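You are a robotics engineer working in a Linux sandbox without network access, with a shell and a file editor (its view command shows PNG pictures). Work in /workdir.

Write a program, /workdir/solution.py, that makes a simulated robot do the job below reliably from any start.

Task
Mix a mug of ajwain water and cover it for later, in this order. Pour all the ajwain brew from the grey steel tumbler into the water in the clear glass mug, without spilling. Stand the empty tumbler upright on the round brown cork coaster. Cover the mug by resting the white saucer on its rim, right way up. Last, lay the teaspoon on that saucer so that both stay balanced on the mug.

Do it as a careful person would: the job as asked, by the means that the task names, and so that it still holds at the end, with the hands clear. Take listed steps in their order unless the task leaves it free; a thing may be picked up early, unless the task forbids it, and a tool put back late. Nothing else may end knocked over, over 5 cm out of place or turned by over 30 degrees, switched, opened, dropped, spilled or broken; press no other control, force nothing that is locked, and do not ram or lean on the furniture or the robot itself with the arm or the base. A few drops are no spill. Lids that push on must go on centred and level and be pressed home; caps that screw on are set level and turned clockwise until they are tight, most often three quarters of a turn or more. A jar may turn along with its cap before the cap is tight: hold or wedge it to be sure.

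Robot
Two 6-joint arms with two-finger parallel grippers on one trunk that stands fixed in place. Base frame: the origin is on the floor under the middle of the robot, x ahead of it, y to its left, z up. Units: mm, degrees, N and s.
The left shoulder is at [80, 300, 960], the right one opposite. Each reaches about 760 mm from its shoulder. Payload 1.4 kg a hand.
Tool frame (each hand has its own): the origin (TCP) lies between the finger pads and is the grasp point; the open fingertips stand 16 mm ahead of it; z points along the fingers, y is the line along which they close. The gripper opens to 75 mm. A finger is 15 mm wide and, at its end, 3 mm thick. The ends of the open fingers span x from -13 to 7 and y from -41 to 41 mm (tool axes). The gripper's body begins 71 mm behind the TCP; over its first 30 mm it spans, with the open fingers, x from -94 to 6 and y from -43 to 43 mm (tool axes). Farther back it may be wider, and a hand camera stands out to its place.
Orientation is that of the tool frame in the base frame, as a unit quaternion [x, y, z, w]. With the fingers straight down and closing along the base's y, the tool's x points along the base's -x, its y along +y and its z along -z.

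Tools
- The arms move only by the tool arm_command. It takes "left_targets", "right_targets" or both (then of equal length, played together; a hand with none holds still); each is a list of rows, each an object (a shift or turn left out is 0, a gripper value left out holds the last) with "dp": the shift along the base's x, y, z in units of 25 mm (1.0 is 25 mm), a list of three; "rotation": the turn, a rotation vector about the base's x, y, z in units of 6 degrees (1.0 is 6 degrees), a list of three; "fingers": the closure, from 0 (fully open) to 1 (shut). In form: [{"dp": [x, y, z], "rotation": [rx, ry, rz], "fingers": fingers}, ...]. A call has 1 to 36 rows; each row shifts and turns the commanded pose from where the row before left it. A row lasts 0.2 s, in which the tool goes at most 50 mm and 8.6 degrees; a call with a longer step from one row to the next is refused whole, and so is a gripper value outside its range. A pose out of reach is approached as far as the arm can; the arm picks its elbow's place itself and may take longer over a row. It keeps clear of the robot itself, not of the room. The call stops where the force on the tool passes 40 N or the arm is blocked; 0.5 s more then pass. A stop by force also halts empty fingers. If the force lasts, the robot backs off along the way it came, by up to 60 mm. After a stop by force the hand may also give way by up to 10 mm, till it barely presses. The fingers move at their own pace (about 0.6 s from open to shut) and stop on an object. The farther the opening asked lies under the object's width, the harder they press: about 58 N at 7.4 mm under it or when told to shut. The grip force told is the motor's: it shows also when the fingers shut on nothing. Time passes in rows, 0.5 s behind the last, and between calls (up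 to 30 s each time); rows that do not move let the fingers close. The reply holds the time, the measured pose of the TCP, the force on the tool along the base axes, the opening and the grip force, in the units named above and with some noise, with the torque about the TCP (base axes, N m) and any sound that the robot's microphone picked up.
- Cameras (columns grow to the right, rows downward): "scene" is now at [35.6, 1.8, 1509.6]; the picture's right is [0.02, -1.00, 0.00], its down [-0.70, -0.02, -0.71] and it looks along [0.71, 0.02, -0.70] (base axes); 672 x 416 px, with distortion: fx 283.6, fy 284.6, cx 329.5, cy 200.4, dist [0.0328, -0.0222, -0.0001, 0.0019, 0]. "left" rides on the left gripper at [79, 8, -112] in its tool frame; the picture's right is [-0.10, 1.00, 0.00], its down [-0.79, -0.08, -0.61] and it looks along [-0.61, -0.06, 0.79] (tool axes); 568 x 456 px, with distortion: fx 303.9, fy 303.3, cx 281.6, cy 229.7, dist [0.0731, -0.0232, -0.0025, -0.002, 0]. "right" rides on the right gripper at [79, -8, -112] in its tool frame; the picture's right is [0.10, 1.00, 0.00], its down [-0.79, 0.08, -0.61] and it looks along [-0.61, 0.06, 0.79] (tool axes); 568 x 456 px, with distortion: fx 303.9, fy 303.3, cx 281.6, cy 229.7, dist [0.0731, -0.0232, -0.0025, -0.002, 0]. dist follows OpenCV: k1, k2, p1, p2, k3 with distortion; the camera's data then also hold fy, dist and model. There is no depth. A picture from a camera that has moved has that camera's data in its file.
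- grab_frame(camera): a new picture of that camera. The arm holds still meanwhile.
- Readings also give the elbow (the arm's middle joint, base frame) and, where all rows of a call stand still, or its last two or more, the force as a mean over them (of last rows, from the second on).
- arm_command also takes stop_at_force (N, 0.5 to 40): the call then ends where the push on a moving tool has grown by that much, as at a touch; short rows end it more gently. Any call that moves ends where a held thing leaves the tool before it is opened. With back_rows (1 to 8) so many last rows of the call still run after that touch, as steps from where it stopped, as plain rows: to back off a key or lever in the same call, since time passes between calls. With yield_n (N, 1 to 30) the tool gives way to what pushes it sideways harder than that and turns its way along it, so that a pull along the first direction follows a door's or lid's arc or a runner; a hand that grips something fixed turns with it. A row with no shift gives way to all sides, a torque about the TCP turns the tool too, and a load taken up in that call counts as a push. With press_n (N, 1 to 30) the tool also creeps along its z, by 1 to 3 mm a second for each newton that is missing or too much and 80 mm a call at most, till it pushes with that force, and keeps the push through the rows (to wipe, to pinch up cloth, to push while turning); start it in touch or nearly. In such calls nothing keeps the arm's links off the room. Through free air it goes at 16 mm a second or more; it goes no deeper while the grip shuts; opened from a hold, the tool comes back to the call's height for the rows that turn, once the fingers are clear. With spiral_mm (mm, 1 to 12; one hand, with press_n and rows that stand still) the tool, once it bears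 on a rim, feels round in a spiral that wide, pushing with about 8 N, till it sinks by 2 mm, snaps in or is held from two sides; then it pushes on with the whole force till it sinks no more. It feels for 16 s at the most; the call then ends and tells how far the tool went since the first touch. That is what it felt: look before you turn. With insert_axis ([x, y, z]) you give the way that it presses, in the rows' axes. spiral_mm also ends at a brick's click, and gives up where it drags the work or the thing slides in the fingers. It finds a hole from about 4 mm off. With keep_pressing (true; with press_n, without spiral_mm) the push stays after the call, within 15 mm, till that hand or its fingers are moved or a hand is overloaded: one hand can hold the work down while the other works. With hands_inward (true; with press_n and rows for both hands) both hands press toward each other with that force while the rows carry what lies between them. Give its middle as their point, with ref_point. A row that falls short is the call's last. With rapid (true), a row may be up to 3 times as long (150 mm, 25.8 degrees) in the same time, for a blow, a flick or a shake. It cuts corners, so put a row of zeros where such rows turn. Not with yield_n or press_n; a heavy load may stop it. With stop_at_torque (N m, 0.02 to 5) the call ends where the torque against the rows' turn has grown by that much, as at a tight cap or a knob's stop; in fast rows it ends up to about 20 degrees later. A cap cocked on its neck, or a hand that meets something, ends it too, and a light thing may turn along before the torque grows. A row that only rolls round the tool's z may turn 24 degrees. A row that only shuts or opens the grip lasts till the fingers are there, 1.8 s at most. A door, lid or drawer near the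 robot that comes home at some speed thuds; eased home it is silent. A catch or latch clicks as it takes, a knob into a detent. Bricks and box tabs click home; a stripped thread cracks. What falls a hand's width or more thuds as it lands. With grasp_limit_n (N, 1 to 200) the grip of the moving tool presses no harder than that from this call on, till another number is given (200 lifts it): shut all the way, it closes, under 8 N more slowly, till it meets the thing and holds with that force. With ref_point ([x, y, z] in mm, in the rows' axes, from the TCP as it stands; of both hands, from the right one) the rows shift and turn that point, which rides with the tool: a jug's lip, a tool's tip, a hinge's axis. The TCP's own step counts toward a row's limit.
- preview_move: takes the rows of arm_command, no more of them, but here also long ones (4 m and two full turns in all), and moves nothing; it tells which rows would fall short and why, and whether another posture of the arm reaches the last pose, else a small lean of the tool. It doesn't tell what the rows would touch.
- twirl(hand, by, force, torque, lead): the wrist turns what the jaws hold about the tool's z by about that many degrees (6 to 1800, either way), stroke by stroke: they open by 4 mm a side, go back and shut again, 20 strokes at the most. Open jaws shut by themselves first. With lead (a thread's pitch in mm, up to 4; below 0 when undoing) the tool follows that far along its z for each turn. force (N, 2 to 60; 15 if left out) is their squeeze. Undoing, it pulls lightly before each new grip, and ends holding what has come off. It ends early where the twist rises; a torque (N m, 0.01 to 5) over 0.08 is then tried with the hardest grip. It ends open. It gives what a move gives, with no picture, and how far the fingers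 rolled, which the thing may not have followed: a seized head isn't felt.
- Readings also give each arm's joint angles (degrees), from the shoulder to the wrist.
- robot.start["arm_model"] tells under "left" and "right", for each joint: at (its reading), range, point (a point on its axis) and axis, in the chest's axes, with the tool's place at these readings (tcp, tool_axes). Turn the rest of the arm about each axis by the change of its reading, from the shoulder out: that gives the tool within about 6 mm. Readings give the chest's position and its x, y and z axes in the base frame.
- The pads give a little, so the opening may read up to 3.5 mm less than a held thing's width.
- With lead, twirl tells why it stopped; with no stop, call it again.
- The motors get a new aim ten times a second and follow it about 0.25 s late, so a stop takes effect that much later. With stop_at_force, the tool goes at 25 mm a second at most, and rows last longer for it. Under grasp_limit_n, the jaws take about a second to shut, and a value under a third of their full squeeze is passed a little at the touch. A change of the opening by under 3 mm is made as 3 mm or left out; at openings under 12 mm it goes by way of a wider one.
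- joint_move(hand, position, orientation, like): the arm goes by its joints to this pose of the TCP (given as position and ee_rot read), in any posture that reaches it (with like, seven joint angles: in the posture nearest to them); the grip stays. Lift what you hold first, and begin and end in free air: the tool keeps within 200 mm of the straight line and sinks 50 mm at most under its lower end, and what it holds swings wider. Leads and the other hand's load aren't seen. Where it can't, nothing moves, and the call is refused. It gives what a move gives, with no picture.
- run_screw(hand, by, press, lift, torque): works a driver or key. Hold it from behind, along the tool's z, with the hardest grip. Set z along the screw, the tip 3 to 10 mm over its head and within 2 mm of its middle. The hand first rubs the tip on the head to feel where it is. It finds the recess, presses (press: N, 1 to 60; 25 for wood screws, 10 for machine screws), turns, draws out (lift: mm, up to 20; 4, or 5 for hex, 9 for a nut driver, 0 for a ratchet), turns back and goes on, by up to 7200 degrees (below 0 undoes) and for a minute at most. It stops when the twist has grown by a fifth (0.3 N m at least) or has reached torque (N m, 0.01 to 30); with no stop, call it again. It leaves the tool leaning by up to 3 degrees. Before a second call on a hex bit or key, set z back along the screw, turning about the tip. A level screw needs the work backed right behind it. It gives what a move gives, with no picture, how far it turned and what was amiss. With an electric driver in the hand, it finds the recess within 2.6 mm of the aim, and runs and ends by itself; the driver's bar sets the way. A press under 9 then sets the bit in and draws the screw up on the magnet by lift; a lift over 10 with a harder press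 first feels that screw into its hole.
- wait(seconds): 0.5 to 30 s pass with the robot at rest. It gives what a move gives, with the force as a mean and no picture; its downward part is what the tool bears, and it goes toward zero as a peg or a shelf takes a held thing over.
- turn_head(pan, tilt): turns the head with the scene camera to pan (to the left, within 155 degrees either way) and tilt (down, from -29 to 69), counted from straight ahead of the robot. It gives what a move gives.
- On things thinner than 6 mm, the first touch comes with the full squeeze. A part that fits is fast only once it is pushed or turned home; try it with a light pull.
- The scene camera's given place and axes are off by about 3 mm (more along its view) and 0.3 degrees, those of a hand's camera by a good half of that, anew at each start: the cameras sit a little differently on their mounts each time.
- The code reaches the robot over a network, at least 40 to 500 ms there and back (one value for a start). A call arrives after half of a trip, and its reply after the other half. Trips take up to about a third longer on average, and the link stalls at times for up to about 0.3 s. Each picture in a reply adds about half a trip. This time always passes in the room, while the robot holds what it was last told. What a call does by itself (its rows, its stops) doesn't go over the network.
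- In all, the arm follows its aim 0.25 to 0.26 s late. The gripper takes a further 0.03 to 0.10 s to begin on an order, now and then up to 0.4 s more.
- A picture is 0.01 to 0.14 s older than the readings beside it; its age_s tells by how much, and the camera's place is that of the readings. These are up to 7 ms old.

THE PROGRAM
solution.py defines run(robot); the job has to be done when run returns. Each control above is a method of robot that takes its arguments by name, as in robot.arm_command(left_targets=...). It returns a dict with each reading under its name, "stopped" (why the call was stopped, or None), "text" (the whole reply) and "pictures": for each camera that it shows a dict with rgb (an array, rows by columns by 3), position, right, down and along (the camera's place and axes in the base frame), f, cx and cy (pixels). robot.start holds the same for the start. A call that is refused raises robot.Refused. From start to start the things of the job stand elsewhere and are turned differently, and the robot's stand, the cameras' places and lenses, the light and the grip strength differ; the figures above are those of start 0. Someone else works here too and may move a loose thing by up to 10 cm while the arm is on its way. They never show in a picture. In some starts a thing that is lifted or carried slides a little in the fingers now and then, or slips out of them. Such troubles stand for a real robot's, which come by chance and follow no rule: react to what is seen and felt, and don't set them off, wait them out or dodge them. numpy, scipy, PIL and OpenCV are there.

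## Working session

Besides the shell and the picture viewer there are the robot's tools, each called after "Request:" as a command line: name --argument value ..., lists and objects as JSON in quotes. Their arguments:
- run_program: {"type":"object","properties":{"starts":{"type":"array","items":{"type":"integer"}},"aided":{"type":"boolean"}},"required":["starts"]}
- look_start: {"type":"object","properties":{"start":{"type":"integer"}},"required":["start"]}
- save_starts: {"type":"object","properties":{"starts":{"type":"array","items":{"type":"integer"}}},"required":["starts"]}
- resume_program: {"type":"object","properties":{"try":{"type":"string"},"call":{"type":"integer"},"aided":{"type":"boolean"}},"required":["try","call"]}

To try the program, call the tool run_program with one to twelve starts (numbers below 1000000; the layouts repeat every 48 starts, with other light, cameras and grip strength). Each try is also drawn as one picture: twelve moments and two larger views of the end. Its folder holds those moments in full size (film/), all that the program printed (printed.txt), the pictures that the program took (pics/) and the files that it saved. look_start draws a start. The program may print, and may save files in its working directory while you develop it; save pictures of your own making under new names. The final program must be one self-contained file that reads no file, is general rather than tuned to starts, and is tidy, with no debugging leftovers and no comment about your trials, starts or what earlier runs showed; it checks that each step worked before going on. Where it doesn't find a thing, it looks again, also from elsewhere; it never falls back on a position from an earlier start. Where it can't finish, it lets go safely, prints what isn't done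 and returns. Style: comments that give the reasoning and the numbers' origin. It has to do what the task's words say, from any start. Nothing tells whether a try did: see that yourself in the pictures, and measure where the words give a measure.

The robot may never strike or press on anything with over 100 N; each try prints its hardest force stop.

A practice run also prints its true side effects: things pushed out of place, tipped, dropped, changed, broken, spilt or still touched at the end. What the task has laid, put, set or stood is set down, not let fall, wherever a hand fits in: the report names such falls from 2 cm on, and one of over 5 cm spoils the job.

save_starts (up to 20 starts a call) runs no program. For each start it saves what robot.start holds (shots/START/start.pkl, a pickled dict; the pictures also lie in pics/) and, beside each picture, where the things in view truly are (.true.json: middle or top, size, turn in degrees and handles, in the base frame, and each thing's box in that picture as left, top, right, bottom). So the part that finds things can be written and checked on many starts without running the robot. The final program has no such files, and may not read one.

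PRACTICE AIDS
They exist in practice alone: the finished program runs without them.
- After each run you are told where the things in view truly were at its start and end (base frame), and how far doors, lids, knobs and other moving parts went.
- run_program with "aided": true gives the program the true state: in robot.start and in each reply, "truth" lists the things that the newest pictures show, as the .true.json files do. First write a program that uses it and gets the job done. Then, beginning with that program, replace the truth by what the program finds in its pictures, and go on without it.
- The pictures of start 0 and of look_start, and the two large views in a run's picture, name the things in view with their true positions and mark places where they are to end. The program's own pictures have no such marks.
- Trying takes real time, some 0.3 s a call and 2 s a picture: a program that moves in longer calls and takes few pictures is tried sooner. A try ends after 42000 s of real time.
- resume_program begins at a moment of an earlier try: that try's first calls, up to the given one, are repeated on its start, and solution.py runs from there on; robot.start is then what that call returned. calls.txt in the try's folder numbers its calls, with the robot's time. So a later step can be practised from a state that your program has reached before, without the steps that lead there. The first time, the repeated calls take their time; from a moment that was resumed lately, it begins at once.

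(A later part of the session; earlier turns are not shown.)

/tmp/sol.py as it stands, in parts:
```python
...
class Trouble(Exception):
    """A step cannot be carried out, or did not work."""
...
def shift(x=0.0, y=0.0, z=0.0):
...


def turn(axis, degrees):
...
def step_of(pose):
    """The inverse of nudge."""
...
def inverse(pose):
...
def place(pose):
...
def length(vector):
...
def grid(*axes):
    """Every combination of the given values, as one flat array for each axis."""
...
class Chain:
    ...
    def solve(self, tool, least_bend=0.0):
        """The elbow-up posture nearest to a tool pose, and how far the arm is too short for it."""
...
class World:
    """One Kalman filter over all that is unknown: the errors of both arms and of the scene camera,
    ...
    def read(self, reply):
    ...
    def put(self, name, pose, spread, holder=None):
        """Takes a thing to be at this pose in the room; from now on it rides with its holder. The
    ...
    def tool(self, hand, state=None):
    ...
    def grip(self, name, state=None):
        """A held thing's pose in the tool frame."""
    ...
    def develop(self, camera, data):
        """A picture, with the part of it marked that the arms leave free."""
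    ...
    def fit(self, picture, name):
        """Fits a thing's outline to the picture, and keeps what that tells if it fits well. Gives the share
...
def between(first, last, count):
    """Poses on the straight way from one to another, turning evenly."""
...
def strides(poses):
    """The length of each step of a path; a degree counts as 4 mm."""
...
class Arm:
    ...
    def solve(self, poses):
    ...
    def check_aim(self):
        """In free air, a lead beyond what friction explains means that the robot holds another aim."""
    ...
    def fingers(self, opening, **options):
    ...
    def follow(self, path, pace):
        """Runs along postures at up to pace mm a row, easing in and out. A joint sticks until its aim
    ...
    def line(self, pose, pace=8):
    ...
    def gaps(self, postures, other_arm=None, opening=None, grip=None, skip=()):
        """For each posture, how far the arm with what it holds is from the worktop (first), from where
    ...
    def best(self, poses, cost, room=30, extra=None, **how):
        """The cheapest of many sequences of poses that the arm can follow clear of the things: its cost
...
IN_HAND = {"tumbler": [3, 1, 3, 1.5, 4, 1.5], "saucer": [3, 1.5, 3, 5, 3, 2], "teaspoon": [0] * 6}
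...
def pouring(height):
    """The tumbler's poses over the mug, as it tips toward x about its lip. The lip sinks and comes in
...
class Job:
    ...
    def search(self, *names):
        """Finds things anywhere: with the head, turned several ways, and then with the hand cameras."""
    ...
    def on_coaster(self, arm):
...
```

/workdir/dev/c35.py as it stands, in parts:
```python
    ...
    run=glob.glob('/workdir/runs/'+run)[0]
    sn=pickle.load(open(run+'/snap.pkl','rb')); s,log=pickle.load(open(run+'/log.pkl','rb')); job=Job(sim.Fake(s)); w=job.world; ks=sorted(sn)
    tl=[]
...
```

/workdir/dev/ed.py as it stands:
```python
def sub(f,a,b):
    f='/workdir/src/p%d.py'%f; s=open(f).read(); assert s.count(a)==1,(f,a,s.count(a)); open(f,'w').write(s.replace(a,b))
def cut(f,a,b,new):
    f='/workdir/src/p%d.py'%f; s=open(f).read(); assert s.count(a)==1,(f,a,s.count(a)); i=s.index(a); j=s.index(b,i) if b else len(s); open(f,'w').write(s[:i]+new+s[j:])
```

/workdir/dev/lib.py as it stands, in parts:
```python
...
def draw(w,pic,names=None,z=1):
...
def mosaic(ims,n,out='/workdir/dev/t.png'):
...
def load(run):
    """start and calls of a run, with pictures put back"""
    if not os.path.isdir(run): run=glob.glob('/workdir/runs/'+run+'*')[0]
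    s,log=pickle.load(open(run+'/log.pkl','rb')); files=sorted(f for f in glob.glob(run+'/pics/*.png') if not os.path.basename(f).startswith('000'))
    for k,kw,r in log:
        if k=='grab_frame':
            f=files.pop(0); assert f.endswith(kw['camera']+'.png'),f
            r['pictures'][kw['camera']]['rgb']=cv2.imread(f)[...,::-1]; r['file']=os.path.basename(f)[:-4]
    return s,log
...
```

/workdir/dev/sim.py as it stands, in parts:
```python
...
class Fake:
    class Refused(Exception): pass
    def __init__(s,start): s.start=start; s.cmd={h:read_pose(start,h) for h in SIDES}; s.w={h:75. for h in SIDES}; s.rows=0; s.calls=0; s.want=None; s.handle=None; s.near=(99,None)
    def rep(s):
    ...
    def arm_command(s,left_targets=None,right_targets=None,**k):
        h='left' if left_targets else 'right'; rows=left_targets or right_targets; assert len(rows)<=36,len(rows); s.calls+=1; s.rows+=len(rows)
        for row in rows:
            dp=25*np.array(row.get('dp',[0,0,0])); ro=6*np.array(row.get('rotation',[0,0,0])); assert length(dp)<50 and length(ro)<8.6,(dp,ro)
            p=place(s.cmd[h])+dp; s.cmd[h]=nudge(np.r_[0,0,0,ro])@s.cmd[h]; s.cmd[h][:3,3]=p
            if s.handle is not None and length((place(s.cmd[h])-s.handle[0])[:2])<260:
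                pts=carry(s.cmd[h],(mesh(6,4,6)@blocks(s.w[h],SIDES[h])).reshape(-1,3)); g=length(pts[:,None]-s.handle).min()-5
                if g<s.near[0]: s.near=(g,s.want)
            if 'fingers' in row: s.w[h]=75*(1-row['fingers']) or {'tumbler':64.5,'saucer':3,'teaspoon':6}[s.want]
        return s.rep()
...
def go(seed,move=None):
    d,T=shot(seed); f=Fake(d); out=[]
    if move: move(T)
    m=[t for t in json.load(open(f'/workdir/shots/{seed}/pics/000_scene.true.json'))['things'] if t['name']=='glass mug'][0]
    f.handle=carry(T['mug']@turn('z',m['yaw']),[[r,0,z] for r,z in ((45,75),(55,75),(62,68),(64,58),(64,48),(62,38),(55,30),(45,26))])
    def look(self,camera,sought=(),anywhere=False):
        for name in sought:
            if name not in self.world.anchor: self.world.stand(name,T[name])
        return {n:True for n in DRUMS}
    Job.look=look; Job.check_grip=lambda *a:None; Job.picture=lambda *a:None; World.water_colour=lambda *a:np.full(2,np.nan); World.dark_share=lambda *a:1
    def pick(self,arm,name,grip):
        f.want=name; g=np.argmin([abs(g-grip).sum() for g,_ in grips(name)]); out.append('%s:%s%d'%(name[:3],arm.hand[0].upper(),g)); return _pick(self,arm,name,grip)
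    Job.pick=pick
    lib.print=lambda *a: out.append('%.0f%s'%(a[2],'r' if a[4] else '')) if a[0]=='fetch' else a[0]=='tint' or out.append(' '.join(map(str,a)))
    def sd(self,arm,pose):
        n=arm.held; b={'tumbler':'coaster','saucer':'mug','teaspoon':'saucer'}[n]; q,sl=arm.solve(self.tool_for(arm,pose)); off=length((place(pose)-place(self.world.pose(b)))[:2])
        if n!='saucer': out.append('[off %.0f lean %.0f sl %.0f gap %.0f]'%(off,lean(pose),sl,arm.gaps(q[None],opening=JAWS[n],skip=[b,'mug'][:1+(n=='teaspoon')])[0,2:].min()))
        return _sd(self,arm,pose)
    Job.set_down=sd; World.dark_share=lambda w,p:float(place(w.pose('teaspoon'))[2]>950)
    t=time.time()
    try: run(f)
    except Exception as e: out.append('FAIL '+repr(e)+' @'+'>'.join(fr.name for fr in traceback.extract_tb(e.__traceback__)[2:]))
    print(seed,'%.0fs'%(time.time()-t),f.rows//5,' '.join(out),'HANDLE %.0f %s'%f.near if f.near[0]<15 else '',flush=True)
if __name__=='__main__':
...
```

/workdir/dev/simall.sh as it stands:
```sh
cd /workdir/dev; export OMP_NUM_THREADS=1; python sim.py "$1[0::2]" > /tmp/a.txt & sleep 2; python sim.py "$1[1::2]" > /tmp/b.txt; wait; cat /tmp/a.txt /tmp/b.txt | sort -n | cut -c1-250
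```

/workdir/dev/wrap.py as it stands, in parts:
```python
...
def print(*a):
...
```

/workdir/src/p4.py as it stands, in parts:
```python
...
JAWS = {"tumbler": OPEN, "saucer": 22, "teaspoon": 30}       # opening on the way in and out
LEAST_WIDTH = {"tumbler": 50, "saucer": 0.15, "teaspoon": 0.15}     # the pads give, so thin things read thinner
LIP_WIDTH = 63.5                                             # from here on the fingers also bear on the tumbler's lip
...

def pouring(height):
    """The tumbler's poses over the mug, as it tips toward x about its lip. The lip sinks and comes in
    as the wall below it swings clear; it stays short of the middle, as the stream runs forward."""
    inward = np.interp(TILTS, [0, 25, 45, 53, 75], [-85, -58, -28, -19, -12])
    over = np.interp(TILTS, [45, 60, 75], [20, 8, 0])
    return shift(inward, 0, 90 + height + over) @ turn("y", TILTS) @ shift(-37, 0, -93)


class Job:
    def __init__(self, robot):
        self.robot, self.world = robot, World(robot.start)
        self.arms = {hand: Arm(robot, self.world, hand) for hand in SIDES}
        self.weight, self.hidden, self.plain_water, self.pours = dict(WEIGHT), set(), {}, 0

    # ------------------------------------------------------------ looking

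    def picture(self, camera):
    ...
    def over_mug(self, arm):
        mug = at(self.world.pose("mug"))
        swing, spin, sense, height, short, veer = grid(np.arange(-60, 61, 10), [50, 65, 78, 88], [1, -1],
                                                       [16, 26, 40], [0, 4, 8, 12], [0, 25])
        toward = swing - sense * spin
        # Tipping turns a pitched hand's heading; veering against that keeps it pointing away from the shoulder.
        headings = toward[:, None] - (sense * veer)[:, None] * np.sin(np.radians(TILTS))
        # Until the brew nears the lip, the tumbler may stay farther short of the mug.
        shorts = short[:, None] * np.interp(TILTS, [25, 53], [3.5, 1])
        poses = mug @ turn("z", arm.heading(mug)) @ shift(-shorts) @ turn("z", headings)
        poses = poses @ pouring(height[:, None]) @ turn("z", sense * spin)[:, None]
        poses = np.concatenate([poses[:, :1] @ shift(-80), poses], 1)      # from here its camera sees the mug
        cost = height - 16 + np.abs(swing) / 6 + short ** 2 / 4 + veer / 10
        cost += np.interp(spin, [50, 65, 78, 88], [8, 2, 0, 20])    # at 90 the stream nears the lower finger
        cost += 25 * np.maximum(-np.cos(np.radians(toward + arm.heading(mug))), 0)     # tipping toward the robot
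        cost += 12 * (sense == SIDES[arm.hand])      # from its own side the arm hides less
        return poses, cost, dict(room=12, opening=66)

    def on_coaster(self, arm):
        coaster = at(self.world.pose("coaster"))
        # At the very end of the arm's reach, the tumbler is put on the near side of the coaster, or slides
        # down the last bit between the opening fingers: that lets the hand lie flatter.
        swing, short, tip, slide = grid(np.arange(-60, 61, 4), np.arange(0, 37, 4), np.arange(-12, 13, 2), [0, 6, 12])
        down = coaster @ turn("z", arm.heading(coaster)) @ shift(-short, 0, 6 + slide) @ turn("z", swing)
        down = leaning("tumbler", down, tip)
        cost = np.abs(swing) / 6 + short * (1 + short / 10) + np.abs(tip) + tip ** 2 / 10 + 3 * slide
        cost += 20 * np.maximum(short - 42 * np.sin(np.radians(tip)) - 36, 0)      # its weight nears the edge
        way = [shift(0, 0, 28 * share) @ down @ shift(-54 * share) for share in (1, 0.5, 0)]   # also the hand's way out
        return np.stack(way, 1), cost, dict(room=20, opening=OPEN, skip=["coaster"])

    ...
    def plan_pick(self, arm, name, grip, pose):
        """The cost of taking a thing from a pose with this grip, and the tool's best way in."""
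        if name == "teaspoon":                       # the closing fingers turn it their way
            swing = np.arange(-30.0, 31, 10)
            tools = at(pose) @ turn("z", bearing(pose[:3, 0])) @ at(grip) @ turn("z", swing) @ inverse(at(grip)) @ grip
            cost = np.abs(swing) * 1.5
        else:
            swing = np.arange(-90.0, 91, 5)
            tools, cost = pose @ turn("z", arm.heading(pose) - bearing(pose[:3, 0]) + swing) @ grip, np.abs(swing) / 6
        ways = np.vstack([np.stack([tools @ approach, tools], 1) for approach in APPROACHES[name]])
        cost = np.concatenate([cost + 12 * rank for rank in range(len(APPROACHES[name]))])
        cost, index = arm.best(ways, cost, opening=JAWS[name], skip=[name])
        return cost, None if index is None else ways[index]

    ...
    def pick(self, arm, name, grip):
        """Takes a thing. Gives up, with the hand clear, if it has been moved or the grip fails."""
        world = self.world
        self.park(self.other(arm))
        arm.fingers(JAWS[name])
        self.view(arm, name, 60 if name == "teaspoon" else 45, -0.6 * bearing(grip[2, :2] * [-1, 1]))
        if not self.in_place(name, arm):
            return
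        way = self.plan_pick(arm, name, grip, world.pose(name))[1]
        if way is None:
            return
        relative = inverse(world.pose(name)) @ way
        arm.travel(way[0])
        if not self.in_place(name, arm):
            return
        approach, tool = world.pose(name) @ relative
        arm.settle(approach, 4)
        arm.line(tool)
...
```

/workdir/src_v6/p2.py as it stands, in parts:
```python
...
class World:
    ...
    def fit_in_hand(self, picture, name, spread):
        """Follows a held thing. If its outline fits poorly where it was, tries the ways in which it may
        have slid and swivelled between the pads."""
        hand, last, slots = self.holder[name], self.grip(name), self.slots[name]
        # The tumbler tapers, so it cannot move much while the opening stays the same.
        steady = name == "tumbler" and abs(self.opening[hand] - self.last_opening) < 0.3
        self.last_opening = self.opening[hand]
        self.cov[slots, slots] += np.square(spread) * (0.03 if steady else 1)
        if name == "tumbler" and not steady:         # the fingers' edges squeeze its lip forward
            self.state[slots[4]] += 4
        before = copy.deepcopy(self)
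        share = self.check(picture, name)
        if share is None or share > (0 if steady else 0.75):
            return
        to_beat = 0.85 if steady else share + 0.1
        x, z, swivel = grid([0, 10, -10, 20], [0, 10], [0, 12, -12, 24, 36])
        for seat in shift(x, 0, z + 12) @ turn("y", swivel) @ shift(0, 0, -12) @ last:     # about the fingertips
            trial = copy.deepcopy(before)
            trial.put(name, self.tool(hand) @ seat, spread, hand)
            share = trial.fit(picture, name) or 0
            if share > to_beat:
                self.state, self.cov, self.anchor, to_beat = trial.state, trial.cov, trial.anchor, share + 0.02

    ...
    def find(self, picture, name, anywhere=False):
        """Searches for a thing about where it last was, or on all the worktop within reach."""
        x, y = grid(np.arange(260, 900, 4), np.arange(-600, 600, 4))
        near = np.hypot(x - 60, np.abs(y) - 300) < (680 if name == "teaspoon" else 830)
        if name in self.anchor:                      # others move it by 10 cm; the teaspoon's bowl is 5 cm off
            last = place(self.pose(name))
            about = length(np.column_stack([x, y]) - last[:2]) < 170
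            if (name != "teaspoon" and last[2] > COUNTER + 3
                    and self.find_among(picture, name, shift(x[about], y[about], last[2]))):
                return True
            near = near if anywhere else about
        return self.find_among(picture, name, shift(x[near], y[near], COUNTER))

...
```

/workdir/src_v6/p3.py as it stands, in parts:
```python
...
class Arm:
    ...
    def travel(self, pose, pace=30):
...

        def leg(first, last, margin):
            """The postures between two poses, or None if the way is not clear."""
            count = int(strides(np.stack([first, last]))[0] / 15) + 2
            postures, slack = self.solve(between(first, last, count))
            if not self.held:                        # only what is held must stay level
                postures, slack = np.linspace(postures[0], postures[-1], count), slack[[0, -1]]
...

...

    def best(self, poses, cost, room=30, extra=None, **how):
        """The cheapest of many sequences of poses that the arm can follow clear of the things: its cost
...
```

```bash
cd /workdir/runs; grep -n -A45 "PICK teaspoon" 023_start124/dev.txt | cut -c1-200 | head -75; grep -A22 "PICK teaspoon" 023_start119/dev.txt | cut -c1-200
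```

```text
74:PICK teaspoon left 0
75-     #131 scene sau+ tea- find-tea?
76-     #132 left  sau+ mug+ tea+
77-     #134 scene sau+ mug+ tea+
78-     #135 left  mug+ tea+0.67
79- 304 #138 line    l err [-1.   0.3  1.6 -0.1 -0.3  0.2] w 30.3 | est [490.9  29.2 917. ] 0 yaw -108 | true [492  20 918] tilt 0 yaw -109.0
80- 304 #139 settle  l err [-1.   0.3  1.6 -0.1 -0.3  0.2] w 30.3 | est [490.9  29.2 917. ] 0 yaw -108 | true [492  20 918] tilt 0 yaw -109.0
81- 305 #141 line    l err [ 0.   0.3  4.  -0.4 -0.2 -0. ] w 30.3 | est [490.9  29.2 917. ] 0 yaw -108 | true [492  20 918] tilt 0 yaw -109.0
82- 307 #143 jaws0   l  w 0.9 | est [490.9  29.2 917. ] 0 yaw -108 | true [518  12 918] tilt 4 yaw -92.0
83- 310 #145 line    l err [-0.7  1.2  0.2  0.2 -0.2  0.2] w 0.9 | est [519.6  26.4 951.4] 2 yaw -78 | true [518  12 918] tilt 0 yaw -92.0
84-fetch teaspoon 8.50018641004293 0 False
85-     #150 scene sau+ mug+
86-     #151 left  sau+
87- 322 #153 line    l err [ 0.2  0.4 -2.5  0.3  0.4  0.1] w 0.9 | est [ 571.3  -14.4 1042.9] 5 yaw -32 | true [518  12 918] tilt 0 yaw -92.0
88-SET teaspoon [ 583.5  -22.6 1016.9] lean 4 pitch 43
89- 325 #155 line    l err [ 0.3 -0.9  4.8 -0.3 -0.6  0. ] w 0.9 | est [ 584.3  -23.8 1037.3] 3 yaw -32 | true [518  12 918] tilt 0 yaw -92.0
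90- 326 #157 settle  l err [ 1.7 -0.8 -1.6 -0.2 -0.2  0. ] w 0.9 | est [ 585.7  -23.7 1030.6] 4 yaw -32 | true [518  12 918] tilt 0 yaw -92.0
91- 328 #159 line    l err [ 0.1 -0.6 -1.  -0.2  0.  -0.1] w 0.9 | est [ 584.   -23.5 1021. ] 4 yaw -32 | true [518  12 918] tilt 0 yaw -92.0
92- 331 #162 jaws30  l  w 29.9 | est [ 583.6  -23.3 1016.3] 0 yaw -32 | true [518  12 918] tilt 0 yaw -92.0
93- 335 #164 line    l err [-1.1  1.3 -0.7  0.1  0.2  0.1] w 29.9 | est [ 583.6  -23.3 1016.3] 0 yaw -32 | true [518  12 918] tilt 0 yaw -92.0
94-     #167 scene sau+ coa+ tum+ mug+
95-dark 0.000
96-     #169 scene sau+ coa+ tum+ mug+  find-tea=[-67.6  33.5]
97-Trouble: the teaspoon does not sit well on the saucer.
98-     #170 scene sau+ coa+ tum+ mug+ tea+
99-dark 0.000
100-     #172 scene sau+ coa+ tum+ mug+ tea+
101-fetch teaspoon 78.0236251841639 9.466941984897293 False
102:PICK teaspoon left 0
103-     #175 scene sau+ mug+ tea+
104-     #176 left  sau+ mug+ tea+
105-     #178 scene sau+ mug+ tea+
106-     #179 left  mug+  find-tea?
107- 377 #183 line    l err [-0.8  1.4  0.8  0.3 -0.1  0.1] w 29.9 | est [514.3  10.8 917. ] 0 yaw -83 | true [518  12 918] tilt 0 yaw -92.0
108- 377 #184 settle  l err [-0.8  1.4  0.8  0.3 -0.1  0.1] w 29.9 | est [514.3  10.8 917. ] 0 yaw -83 | true [518  12 918] tilt 0 yaw -92.0
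109- 379 #186 line    l err [-0.8  0.5  3.1 -0.9 -0.1 -0.3] w 29.9 | est [514.3  10.8 917. ] 0 yaw -83 | true [518  12 918] tilt 0 yaw -92.0
110- 381 #188 jaws0   l  w 1.4 | est [514.3  10.8 917. ] 0 yaw -83 | true [538  12 921] tilt 86 yaw -72.0
111- 383 #190 line    l err [-3.1  2.  -3.5  0.5  0.9  0.2] w 1.2 | est [530.5  16.9 945.4] 1 yaw -63 | true [535  14 945] tilt 87 yaw -72.0
112-fetch teaspoon 8.459640208660716 0 False
113-     #195 scene sau+ mug+
114-     #196 left  sau+ mug+
115- 397 #198 line    l err [ 1.6 -1.3 -0.2 -0.2 -0.3  0.1] w 1.2 | est [ 572.8  -16.2 1045.8] 4 yaw -32 | true [ 576  -19 1033] tilt 90 yaw -42.0
116-SET teaspoon [ 583.5  -22.5 1016.7] lean 4 pitch 43
117- 399 #200 line    l err [ 1.4 -0.1  7.6 -0.5 -1.2 -0.3] w 1.2 | est [ 585.4  -23.2 1040.5] 3 yaw -32 | true [ 589  -26 1032] tilt 89 yaw -42.0
118- 405 #205 settle  l err [-1.5  1.4 -1.4  0.4  0.4  0.2] w 1.2 | est [ 582.4  -21.1 1029.8] 5 yaw -31 | true [ 587  -23 1026] tilt 88 yaw -41.0
119- 407 #207 line    l err [ 1.2 -0.6  4.9 -0.5 -0.9  0.1] w 1.2 | est [ 585.4  -23.5 1027.5] 3 yaw -32 | true [ 591  -25 1025] tilt 87 yaw -41.0
120- 410 #210 jaws30  l  w 30.3 | est [ 585.   -23.3 1016.2] 0 yaw -32 | true [ 577  -26 1021] tilt 14 yaw -38.0
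121- 414 #212 line    l err [-0.8  0.4 -1.  -0.  -0.  -0. ] w 30.3 | est [ 585.   -23.3 1016.2] 0 yaw -32 | true [ 577  -26 1021] tilt 14 yaw -38.0
122-     #215 scene sau+ coa+ tum+ mug+
123-dark 0.240
124-     #217 scene sau+ coa+ tum+ mug+
125-     #218 scene sau+ coa+ tum+0.72 mug+
126-     #219 scene sau+ coa+ tum+ mug+
127-dark 0.238
128-Done.
PICK teaspoon right 6
     #130 scene coa+ tum+ tea+
     #131 right sau+ mug+ tea+
     #133 scene coa+ tum+ tea+
     #134 right coa+ tum+ mug+ tea+
 320 #137 line    r err [ 0.6 -1.1  0.7  0.6 -0.   0.2] w 29.7 | est [468.2 -79.  917. ] 0 yaw 83 | true [466 -86 918] tilt 0 yaw 84.0
 322 #140 settle  r err [ 0.9  0.7  0.8  0.2 -0.4 -0.1] w 29.7 | est [468.2 -79.  917. ] 0 yaw 83 | true [467 -86 918] tilt 5 yaw 84.0
 323 #142 line    r err [ 1.1  0.7  3.8 -0.  -0.6  0.1] w 29.7 | est [468.2 -79.  917. ] 0 yaw 83 | true [468 -86 918] tilt 18 yaw 84.0
 326 #144 jaws0   r  w 1.8 | est [468.2 -79.  917. ] 0 yaw 83 | true [486 -91 921] tilt 88 yaw 43.0
 329 #146 line    r err [-2.4 -2.3 -5.5 -0.7  0.9 -0.4] w 1.8 | est [483.  -85.9 941.5] 1 yaw 53 | true [483 -94 936] tilt 90 yaw 42.0
fetch teaspoon 6.498989969070575 0 False
     #150 scene sau+ coa+ tum+ mug+
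     #151 right sau+ coa+ tum+
 338 #153 line    r err [ 0.7  0.6  0.8  0.2 -0.2 -0.2] w 1.8 | est [ 566.7 -136.3 1049.8] 4 yaw 18 | true [ 561 -143 1046] tilt 89 yaw 7.0
SET teaspoon [ 579.7 -132.4 1020. ] lean 4 pitch 43
 340 #155 line    r err [ 2.2  0.1  3.6  0.2 -1.  -0.1] w 1.8 | est [ 582.6 -132.2 1039. ] 3 yaw 18 | true [ 576 -139 1036] tilt 90 yaw 7.0
 343 #158 settle  r err [ 1.8 -0.2  0.7  0.1 -0.5  0. ] w 1.8 | est [ 582.1 -132.4 1035.8] 4 yaw 18 | true [ 576 -138 1033] tilt 89 yaw 7.0
 345 #160 line    r err [ 3.2  1.9 -0.7  0.3 -0.6  0.1] w 1.8 | est [ 583.5 -130.3 1024.6] 3 yaw 18 | true [ 578 -137 1025] tilt 87 yaw 7.0
 347 #163 jaws30  r  w 29.7 | est [ 583.1 -130.4 1016.3] 0 yaw 18 | true [ 577 -146 1023] tilt 2 yaw 6.0
 350 #165 line    r err [-1.4 -0.1 -2.9  0.   0.2  0.1] w 29.7 | est [ 583.1 -130.4 1016.3] 0 yaw 18 | true [ 577 -146 1023] tilt 2 yaw 6.0
     #167 scene sau+ coa+ tum+ mug+
dark 0.207
     #169 scene sau+ coa+ tum+ mug+
```

```bash
cd /workdir/runs; python - <<'EOF'
import glob,re
for r in sorted(glob.glob('01[5-9]_*')+glob.glob('02[0-3]_*')):
    try: L=open(r+'/dev.txt').read().split('\n')
    except: continue
    n=None
    for i,l in enumerate(L):
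        if l.startswith('PICK'): n=l.split()[1]; g=l.split()[-1]
        if 'jaws0' in l and n=='teaspoon':
            try:
                f=lambda l:(float(re.search(r'est.*?yaw (-?\d+)',l).group(1)),float(re.search(r'true.*yaw (-?[\d.]+)',l).group(1)),re.search(r'tilt (\d+)',l).group(1))
                a,b=f(L[i-1]),f(L[i+1]); w=re.search(r' w ([\d.]+)',l).group(1)
                wr=lambda d:(d+180)%360-180
                print(r.replace('start',''),'g'+g,'w'+w,'swing %.0f yawerr %.0f -> %.0f tilt %s'%(wr(b[0]-a[0]),wr(a[0]-a[1]),wr(b[0]-b[1]),b[2]))
            except Exception as e: pass
EOF
```

```text
015_22 g0 w7.3 swing 0 yawerr 8 -> -3 tilt 22
015_25 g6 w6.7 swing 1 yawerr 1 -> 3 tilt 14
015_34 g12 w4.9 swing 0 yawerr 0 -> 2 tilt 13
016_22 g6 w6.5 swing 0 yawerr 7 -> 1 tilt 3
016_22 g0 w7.3 swing 0 yawerr 1 -> 1 tilt 1
016_25 g6 w6.3 swing 0 yawerr 1 -> 4 tilt 14
016_30 g21 w4.5 swing 0 yawerr 0 -> -1 tilt 6
016_34 g12 w0.0 swing 0 yawerr -173 -> -173 tilt 0
016_34 g12 w0.0 swing 0 yawerr -173 -> -173 tilt 0
016_34 g12 w0.0 swing 0 yawerr -173 -> -173 tilt 0
016_34 g12 w5.2 swing 0 yawerr -3 -> -2 tilt 5
016_40 g21 w4.3 swing -9 yawerr 4 -> 2 tilt 7
017_19 g6 w6.2 swing 0 yawerr -1 -> 1 tilt 2
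017_25 g6 w6.7 swing 1 yawerr 0 -> 2 tilt 1
017_34 g12 w0.0 swing 0 yawerr -173 -> -173 tilt 0
017_34 g12 w4.9 swing 1 yawerr 0 -> 3 tilt 12
017_40 g21 w4.3 swing 1 yawerr 3 -> 2 tilt 5
019_19 g6 w6.0 swing 0 yawerr -1 -> 0 tilt 2
019_22 g6 w6.2 swing -1 yawerr 10 -> 5 tilt 20
019_22 g0 w7.3 swing 1 yawerr 1 -> 1 tilt 2
019_30 g21 w4.5 swing 0 yawerr 12 -> 4 tilt 20
019_40 g21 w4.3 swing -10 yawerr 0 -> 2 tilt 13
019_46 g13 w5.0 swing 0 yawerr 1 -> 3 tilt 8
020_22 g6 w6.5 swing -1 yawerr 9 -> 1 tilt 7
020_22 g0 w7.0 swing 1 yawerr 2 -> 3 tilt 13
020_24 g0 w7.5 swing 1 yawerr -6 -> 2 tilt 15
020_25 g6 w6.3 swing 0 yawerr 1 -> 1 tilt 2
020_30 g15 w5.2 swing 0 yawerr 1 -> 1 tilt 0
020_34 g12 w5.2 swing 0 yawerr -1 -> 0 tilt 1
020_40 g21 w4.3 swing -9 yawerr 0 -> 1 tilt 4
021_1 g21 w5.3 swing 0 yawerr 1 -> 1 tilt 2
021_2 g12 w4.8 swing -1 yawerr 3 -> -1 tilt 8
021_3 g6 w5.7 swing 0 yawerr 1 -> 3 tilt 14
021_30 g21 w4.3 swing 0 yawerr 1 -> 0 tilt 5
021_34 g12 w4.9 swing 0 yawerr -1 -> 1 tilt 13
021_40 g21 w4.3 swing -10 yawerr 0 -> 2 tilt 7
022_10 g15 w4.6 swing 0 yawerr 0 -> 1 tilt 1
022_18 g21 w4.6 swing 0 yawerr -1 -> -2 tilt 10
022_32 g21 w4.4 swing 19 yawerr -1 -> -2 tilt 11
022_37 g15 w5.5 swing 0 yawerr 0 -> 0 tilt 4
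022_45 g21 w4.5 swing 0 yawerr 0 -> 1 tilt 4
022_6 g15 w5.0 swing 0 yawerr 1 -> -2 tilt 13
022_7 g6 w6.1 swing 0 yawerr -1 -> 0 tilt 0
022_9 g12 w5.0 swing 0 yawerr -2 -> -1 tilt 2
023_108 g15 w4.6 swing 0 yawerr 1 -> 0 tilt 7
023_11 g12 w4.4 swing 0 yawerr 2 -> 2 tilt 11
023_111 g15 w5.7 swing 0 yawerr 0 -> 0 tilt 1
023_112 g6 w6.4 swing -1 yawerr 0 -> 0 tilt 2
023_113 g21 w4.3 swing 0 yawerr 0 -> 0 tilt 2
023_116 g15 w5.7 swing 0 yawerr 1 -> 0 tilt 1
023_117 g6 w6.0 swing 0 yawerr 2 -> 1 tilt 1
023_119 g6 w1.8 swing -30 yawerr -1 -> 11 tilt 90
023_122 g21 w4.8 swing 0 yawerr 1 -> -1 tilt 9
023_123 g12 w4.9 swing 0 yawerr -2 -> 1 tilt 8
023_124 g0 w0.9 swing 30 yawerr 1 -> 14 tilt 0
023_124 g0 w1.4 swing 20 yawerr 9 -> 9 tilt 87
```

```bash
cd /workdir/dev; cat > c37.py <<'EOF'
from lib import *
run=glob.glob('/workdir/runs/'+sys.argv[1])[0]; n=int(sys.argv[2])
sn=pickle.load(open(run+'/snap.pkl','rb')); s,log=pickle.load(open(run+'/log.pkl','rb')); w=World(s)
files=sorted((f for f in glob.glob(run+'/pics/*.png') if not os.path.basename(f).startswith('000')),key=lambda f:int(os.path.basename(f).split('_')[0]))
m={i+1:files.pop(0) for i,(k,kw,r) in enumerate(log) if k=='grab_frame' and files}
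cam,st=sn[n]; w.__dict__.update(copy.deepcopy(st)); d=log[n-1][2]['pictures'][cam]; d['rgb']=cv2.imread(m[n])[...,::-1]
pic=w.develop(cam,d); name='tumbler'; hand=w.holder[name]; last=w.grip(name); res=[]
x, z, swivel = grid([0, 10, -10, 20], [0, 10,-10], [0, 12, -12, 24, 36])
for a,b,c,seat in zip(x,z,swivel,shift(x, 0, z + 12) @ turn("y", swivel) @ shift(0, 0, -12) @ last):
    t=copy.deepcopy(w); t.put(name,w.tool(hand)@seat,IN_HAND[name],hand); sh=t.fit(pic,name)
    if sh: print(a,b,c,'%.2f'%sh,step_of(t.grip(name)@inverse(last)).round()); res.append((sh,t))
ims=[draw(w,pic,['tumbler'])[::-1,::-1]]+[draw(t,pic,['tumbler'])[::-1,::-1] for _,t in sorted(res,key=lambda r:-r[0])[:1]]
mosaic(ims,2)
EOF
python c37.py 023_start116 48; sed -n 14,36p ../runs/023_start116/dev.txt | cut -c1-190
```

```text
0.0 -10.0 12.0 0.67 [ 5.  1. -7. -1. 14.  2.]
10.0 0.0 0.0 0.76 [14.  2. -3. -1.  4.  1.]
10.0 0.0 12.0 0.66 [ 5.  1. -3. -1. 13.  2.]
10.0 0.0 -12.0 0.72 [13.  2.  1. -1.  1.  2.]
10.0 0.0 24.0 0.65 [13.  1. -0. -1. 25.  1.]
10.0 10.0 0.0 0.76 [14.  2.  2. -1.  6.  1.]
10.0 10.0 -12.0 0.76 [13.  2.  3. -2.  2.  2.]
10.0 -10.0 0.0 0.75 [ 16.   1. -16.   0.   5.  -0.]
10.0 -10.0 12.0 0.69 [15.  1. -9. -0.  6.  1.]
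10.0 -10.0 24.0 0.69 [  5.   0. -13.  -0.  26.   1.]
10.0 -10.0 36.0 0.92 [ 13.   0. -10.  -0.  28.   1.]
20.0 0.0 0.0 0.68 [14.  2. -2. -0.  5.  1.]
20.0 0.0 12.0 0.70 [15.  2.  0. -1.  9.  2.]
20.0 10.0 0.0 0.79 [15.  2.  0. -1.  5.  1.]
20.0 -10.0 0.0 0.81 [ 17.   1. -17.   1.   5.  -1.]
20.0 -10.0 12.0 0.69 [16.  1. -9. -0.  6.  1.]
20.0 -10.0 24.0 0.92 [ 14.   0. -11.  -0.  28.   0.]
20.0 -10.0 36.0 0.92 [ 14.   0. -10.  -0.  28.   1.]
PICK tumbler left 0
     #34 scene sau+ coa+ tum+ mug+ tea+
     #35 left  sau+ coa+ tum+ mug+ tea+0.60
     #37 scene sau+ coa+ tum+ mug+ tea+
     #38 left  sau+ coa+ tum+0.74 mug+0.67
 119 #41 line    l err [ 1.6 -1.3  0.6 -0.  -0.2  0.2] w 74.9 | est [452.3 146.8 956.5] 0 | true [458 147 957] tilt 0 yaw -59.0
 122 #43 settle  l err [-1.   0.  -1.5  0.1  0.2 -0.2] w 74.9 | est [452.3 146.8 956.5] 0 | true [458 147 957] tilt 0 yaw -59.0
 124 #45 jaws0   l  w 65.3 | est [452.3 146.8 956.5] 0 | true [458 147 957] tilt 1 yaw -58.0
 128 #47 line    l err [ 1.5 -0.3  3.9 -0.2 -0.3  0. ] w 65.3 | est [452.2 146.8 988.1] 0 | true [447 151 975] tilt 26 yaw -64.0
     #48 grip  tum w65.3 LOST d7 h32 p28 lean 0
fetch tumbler 42.890145966394286 0 False
     #50 grip  tum w65.3 [14.  0. -9. -0. 27.  0.] d18 h53 p1 lean 27
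     #51 scene sau+ coa+ mug+
     #52 left  sau+ tum+ mug+0.67 d[-1.5 -0.  -8.8 -0.   3.4  0.3]
fetch tumbler 27.52240523501393 0 False
     #54 grip  tum w65.3 [ 0.  0. -0. -0.  0.  0.] d18 h54 p0 lean 0
     #55 scene sau+ coa+ tum+ mug- find-mug?
     #56 left  tum+  find-mug? d[-1.2 -0.1 -8.9  0.   3.8  0.5]
     #58 right coa+ tum+ mug+
 166 #61 line    l err [-0.4 -0.1 -0.2  0.  -0.1 -0.1] w 65.3 | est [ 439.3 -102.4 1013.7] 0 | true [ 444 -103 1014] tilt 1 yaw -85.0
water nan nan
     #64 grip  tum w65.3 [-0. -0. -0.  0. -0. -0.] d18 h54 p1 lean 45
     #66 grip  tum w65.3 [ 1. -0.  1.  0. -0. -0.] d17 h55 p1 lean 60
```

View /workdir/dev/t.png

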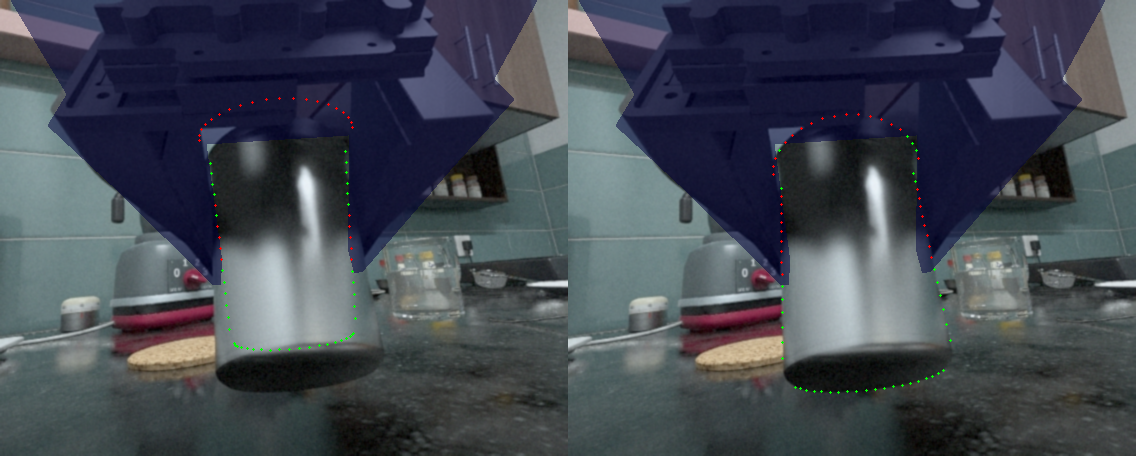

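```bash
cd /workdir/dev; sed -n 43,56p ../runs/023_start116/dev.txt | cut -c1-190; grep -n "SET tumbler" ../runs/02[0-3]*/dev.txt | sed 's/.*runs.//; s/.dev.txt//' | awk '{print $1,$(NF-2),$NF}' | tr '\n' ';'
```

```text
     #79 grip  tum w65.0 [-0.  0.  0. -0.  0.  0.] d17 h55 p0 lean 12
     #80 scene sau+ coa+ mug+ tea+
     #81 left  tum+  find-coa? d[-0.5 -0.2 -7.7  0.1  3.9  0.4]
 259 #83 line    l err [ 1.1  0.2  0.5  0.2  0.1 -0. ] w 65.0 | est [ 583.5  177.5 1018.2] 12 | true [ 589  178 1017] tilt 11 yaw -53.0
SET tumbler [624.4 167.4 933. ] lean 12 pitch 12
 264 #85 line    l err [ 1.8 -0.   3.2 -0.2 -0.6 -0.2] w 65.0 | est [635.7 165.1 989.7] 11 | true [641 166 988] tilt 10 yaw -53.0
 266 #87 settle  l err [-0.8 -0.2 -2.8 -0.   0.5  0.2] w 65.0 | est [633.  165.  983.8] 12 | true [639 167 982] tilt 11 yaw -52.0
 269 #89 line    l err [ 0.8  0.5  2.1 -0.  -0.1 -0.2] w 65.0 | est [634.7 165.7 978.6] 12 | true [640 166 977] tilt 11 yaw -53.0
 273 #92 jaws75  l  w 74.9 | est [625.3 167.9 962.1] 0 | true [628 169 963] tilt 0 yaw -59.0
 277 #94 line    l err [ -3.7   0.6 -12.6   0.4   1.9  -0.1] w 74.9 | est [625.3 167.9 962.1] 0 | true [592 176 969] tilt 2 yaw -59.0
     #96 scene sau+ coa- find-coa? tum- find-tum=[-45.7   4.5] mug+ tea+
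Trouble: the tumbler does not sit well on the coaster.
     #97 scene sau+ tum+ mug+ tea+
fetch tumbler 10.64853945004201 0.0 False
020_start22:43:SET 0 19;020_start24:27:SET 0 29;020_start24:61:SET 18 22;020_start24:83:SET 10 12;020_start25:41:SET 0 29;020_start25:67:SET 6 17;020_start30:40:SET 6 32;020_start30:63:SET 2 13;020_start34:38:SET 0 28;020_start34:61:SET 6 12;020_start34:74:SET 2 20;020_start40:39:SET 0 28;020_start40:61:SET 6 14;021_start1:43:SET 2 26;021_start2:41:SET 0 28;021_start3:41:SET 0 27;021_start30:43:SET 0 29;021_start30:76:SET 10 14;021_start34:41:SET 0 29;021_start34:63:SET 6 27;021_start34:90:SET 4 18;021_start40:41:SET 0 29;021_start40:64:SET 2 16;022_start10:45:SET 0 29;022_start11:45:SET 0 27;022_start18:42:SET 0 29;022_start32:42:SET 0 25;022_start37:41:SET 0 30;022_start37:64:SET 8 21;022_start45:41:SET 6 24;022_start5:42:SET 0 28;022_start6:49:SET 2 21;022_start7:41:SET 0 28;022_start9:42:SET 0 27;023_start108:42:SET 0 28;023_start11:42:SET 0 27;023_start111:44:SET 0 29;023_start112:45:SET 0 29;023_start113:45:SET 0 25;023_start116:47:SET 12 12;023_start116:72:SET 0 28;023_start117:45:SET 0 29;023_start119:42:SET 12 14;023_start122:42:SET 0 28;023_start123:42:SET 0 28;023_start124:41:SET 0 28;
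```

```bash
cd /workdir; sed -n '88,97p' runs/023_start116/calls.txt | cut -c1-200; cat > solution.py <<'EOF'
import numpy as np
from scipy.spatial.transform import Rotation
def run(robot):
    def show(tag):
        r=robot.grab_frame(camera="left")
        print(tag,r.get("left_position"),[(t.get("centre"),t.get("tilt")) for t in r["truth"] if t["name"]=="steel tumbler"])
    R=Rotation.from_quat(robot.start["left_ee_rot"]).as_matrix()
    show("start")
    for k in range(4):
        robot.arm_command(left_targets=[{"dp":(R@[0,0,-5]/25).tolist()}]*3+[{"dp":[0,0,0]}])
        show("back%d"%k)
EOF
```

```text
88 269.4 s arm_command
89 269.8 s grab_frame
90 271.6 s arm_command
91 273.1 s arm_command
92 273.6 s grab_frame
93 277.8 s arm_command
94 278.2 s grab_frame
95 286.0 s arm_command
96 286.4 s grab_frame
97 287.4 s grab_frame
```

Request:
resume_program --try "023_start116" --call 91 --aided true

```text
start 116: the program ran to its end; ended at 284 s after 9 calls; force stops 0; side effects: something was spilt; picture: runs/035_start116/film.png
truly, at the start (base frame, mm): steel tumbler middle [458.0, 147.0, 957.0], turned -59.0 degrees; glass mug middle [605.0, -111.0, 955.0], turned -87.0 degrees; coaster middle [628.0, 167.0, 913.0], turned 93.0 degrees; saucer middle [564.0, -374.0, 920.0], turned -82.0 degrees; rim of the glass mug top [604.0, -96.0, 1000.0], turned 81.0 degrees; teaspoon middle [470.0, -122.0, 918.0], turned -170.0 degrees; kitchen scale tare button middle [678.0, 359.0, 929.0], slid to -0.0 (shut 0.0, open 2.0); right counter cupboard door middle [424.0, -359.0, 511.0], turned to 0.0 degrees (shut 0.0, open 108.0); top drawer middle [622.0, 540.0, 779.0], slid to 0.0 (shut 0.0, open 475.0)
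truly, at the end (base frame, mm): steel tumbler middle [624.0, 170.0, 963.0], turned -32.0 degrees; glass mug middle [605.0, -111.0, 955.0], turned -87.0 degrees; coaster middle [628.0, 167.0, 913.0], turned 93.0 degrees; saucer middle [564.0, -374.0, 920.0], turned -82.0 degrees; rim of the glass mug top [604.0, -96.0, 1000.0], turned 81.0 degrees; teaspoon middle [470.0, -122.0, 918.0], turned -170.0 degrees; grinder dial middle [852.0, 131.0, 982.0], turned to 0.0 degrees (shut 0.0, open 144.0); kitchen scale middle [760.0, 420.0, 919.0], turned -86.0 degrees; mixer grinder middle [929.0, 168.0, 988.0], turned -65.0 degrees; grinder jar middle [919.0, 189.0, 1109.0], turned 115.0 degrees; kettle switch middle [893.0, -48.0, 948.0], turned to 0.0 degrees (shut 0.0, open 14.0); grinder jar lid middle [929.0, 168.0, 1172.0], turned 115.0 degrees; top drawer middle [622.0, 540.0, 779.0], slid to 0.0 (shut 0.0, open 475.0); kettle base middle [986.0, -11.0, 921.0], turned -98.0 degrees; kettle middle [981.0, -42.0, 1014.0], turned -98.0 degrees
truly, parts that move: kitchen scale tare button slides from 0 (shut) to 2 (open) mm: -0 at the start, -0 to -0 on the way, -0 at the end; right counter cupboard door turns from 0 (shut) to 108 (open) degrees: 0 at the start, 0 to 0 on the way, 0 at the end; top drawer slides from 0 (shut) to 475 (open) mm: 0 at the start, 0 to 0 on the way, 0 at the end; kettle switch turns from 0 (shut) to 14 (open) degrees: 0 at the start, 0 to 0 on the way, 0 at the end; grinder dial turns from 0 (shut) to 144 (open) degrees: 0 at the start, 0 to 0 on the way, 0 at the end; kettle lid turns from 0 (shut) to 82 (open) degrees: -0 at the start, -0 to -0 on the way, -0 at the end
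start None [([631.0, 170.0, 963.0], 1)]
back0 None [([628.0, 170.0, 963.0], 1)]
back1 None [([624.0, 170.0, 963.0], 0)]
back2 None [([624.0, 170.0, 963.0], 0)]
back3 None [([624.0, 170.0, 963.0], 0)]
```

```bash
cd /workdir/dev; PYTHONPATH=. python - <<'EOF'
from ed import *
# pour height
cut(4,'def pouring(height):','class Job:','''def pouring(height):
    """The tumbler's poses over the mug, as it tips toward x about its lip. The lip sinks and comes in
    as the wall below it swings clear; it stays short of the middle, as the stream runs forward."""
    inward = np.interp(TILTS, [0, 25, 45, 53, 75], [-85, -58, -30, -22, -15])
    over = np.interp(TILTS, [45, 60, 75], [20, 8, 0])
    return shift(inward, 0, HEIGHT["mug"] + height + over) @ turn("y", TILTS) @ shift(-37, 0, -HEIGHT["tumbler"])


''')
cut(4,'        swing, spin, sense, height, short, veer = grid(','    def on_coaster(','''        swing, spin, sense, height, raised, short, veer = grid(
            np.arange(-60, 61, 10), [50, 65, 78, 88], [1, -1], [21, 27], [0, 25], [0, 4, 8, 12], [0, 25])
        toward = swing - sense * spin
        # Tipping turns a pitched hand's heading; veering against that keeps it pointing away from the shoulder.
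        headings = toward[:, None] - (sense * veer)[:, None] * np.sin(np.radians(TILTS))
        # The lip must be low while the brew runs: from 40 mm over the rim it splashes out. Before the brew
        # nears the lip and once it is out, the tumbler may be higher, and at first farther short of the mug.
        heights = height[:, None] + raised[:, None] * np.interp(TILTS, [13, 45, 83, 106], [1, 0, 0, 0.4])
        shorts = short[:, None] * np.interp(TILTS, [25, 53], [3.5, 1])
        poses = mug @ turn("z", arm.heading(mug)) @ shift(-shorts) @ turn("z", headings)
        poses = poses @ pouring(heights) @ turn("z", sense * spin)[:, None]
        poses = np.concatenate([poses[:, :1] @ shift(-80), poses], 1)      # from here its camera sees the mug
        cost = 2.5 * (height - 21) + raised / 4 + np.abs(swing) / 6 + short ** 2 / 4 + veer / 10
        cost += np.interp(spin, [50, 65, 78, 88], [8, 2, 0, 20])    # at 90 the lower finger comes closest to the rim
        cost += 25 * np.maximum(-np.cos(np.radians(toward + arm.heading(mug))), 0)     # tipping toward the robot
        cost += 12 * (sense == SIDES[arm.hand])      # from its own side the arm hides less
        return poses, cost, dict(room=10, opening=66)

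''')
# swing of the teaspoon grip
sub(4,'''        if name == "teaspoon":                       # the closing fingers turn it their way
            swing = np.arange(-30.0, 31, 10)''','''        if name == "teaspoon":                       # the closing fingers turn it a little; more tips it on edge
            swing = np.arange(-12.0, 13, 6)''')
sub(4,'''LEAST_WIDTH = {"tumbler": 50, "saucer": 0.15, "teaspoon": 0.15}     # the pads give, so thin things read thinner''',
'''LEAST_WIDTH = {"tumbler": 50, "saucer": 0.15, "teaspoon": 2.8}      # the pads give, so thin things read thinner''')
# withdrawal
sub(4,'''        arm.fingers(JAWS[name])
        arm.line(arm.pose @ WITHDRAW[name])
''','''        arm.fingers(JAWS[name])
        start = arm.pose
        if name == "tumbler":                        # its lip is wider than the open fingers: out before up
            arm.line(start @ shift(0, 0, -30))
        arm.line(start @ WITHDRAW[name])
''')
sub(2,'x, z, swivel = grid([0, 10, -10, 20], [0, 10], [0, 12, -12, 24, 36])','x, z, swivel = grid([0, 10, -10, 20], [0, 10, -10], [0, 12, -12, 24, 36])')
sub(2,'x, y = grid(np.arange(260, 900, 4), np.arange(-600, 600, 4))','x, y = grid(np.arange(328, 900, 4), np.arange(-600, 600, 4))     # from the worktop\'s front edge on')
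# carry routes
cut(3,'        def leg(first, last, margin):','    def best(','''        def leg(first, last, margin, nearest):
            """The postures between two poses, or None if the way is not clear."""
            poses = between(first, last, int(strides(np.stack([first, last]))[0] / 15) + 2)
            postures, slack = self.solve(poses)
            if not self.held:                        # only what is held must stay level
                postures, slack = np.linspace(postures[0], postures[-1], len(poses)), slack[[0, -1]]
            if slack.min() < -4 or place(poses)[:, 0].min() < nearest:
                return None
            # Close to its ends a way may be as tight as they are.
            away = length(place(self.poses(postures))[:, None] - place(ends))
            need = np.minimum(margin, (end_gaps + 0.01 * margin * away[..., None] - 2).min(1))
            return postures if (self.gaps(postures, other_arm) > need).all() else None

        def detour(pair):
            return strides(np.stack([ends[0], pair[0][0], pair[1][0], ends[1]])).sum()

        back, up = grid([0, 25, 50, 110, 200], [0, 40, 90, 140, 190])
        # What is carried stays well over the worktop if it can, so that it would not fall to the floor.
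        over_worktop = min(*place(ends)[:, 0], 480) - 35
        demands = [(25, over_worktop), (12, over_worktop)] if self.held else []
        for demand in demands + [(25, -np.inf), (12, -np.inf), (3, -np.inf)]:
            ways = []
            for end in ends:
                heading = np.radians(self.heading(end))
                vias = shift(-back * np.cos(heading), -back * np.sin(heading), up) @ end
                ways.append([(via, postures) for via in vias if (postures := leg(end, via, *demand)) is not None])
            for (first, out), (last, back_in) in sorted(itertools.product(*ways), key=detour):
                across = leg(first, last, *demand)
                if across is not None:
                    self.check_aim()
                    self.follow(np.vstack([out, across, back_in[::-1]]), pace)
                    return self.check_aim()
        raise Trouble(f"no free way for the {self.hand} arm")

''')
EOF
python - <<'EOF'
s=open('/workdir/dev/sim.py').read()
s=s.replace("            if 'fingers' in row:","""            if s.job is not None and s.job.arms[h].held:
                n=s.job.arms[h].held; x=place(s.cmd[h]@s.job.world.grip(n))[0]; s.minx[n]=min(s.minx.get(n,999),x)
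            if 'fingers' in row:""").replace("s.near=(99,None)","s.near=(99,None); s.job=None; s.minx={}")
s=s.replace("        f.want=name;","        f.job=self; f.want=name;").replace("'HANDLE %.0f %s'%f.near if f.near[0]<15 else '',","'HANDLE %.0f %s'%f.near if f.near[0]<15 else '','x',' '.join('%.0f(%+.0f)'%(v,v-place(T[n])[0]) for n,v in f.minx.items()),")
open('/workdir/dev/sim.py','w').write(s)
EOF
time sh simall.sh "list(range(48))"
```

```text
Still running in the background as job /tmp/bash_jobs.1000/f89cb9977263 (pid 12180).
```

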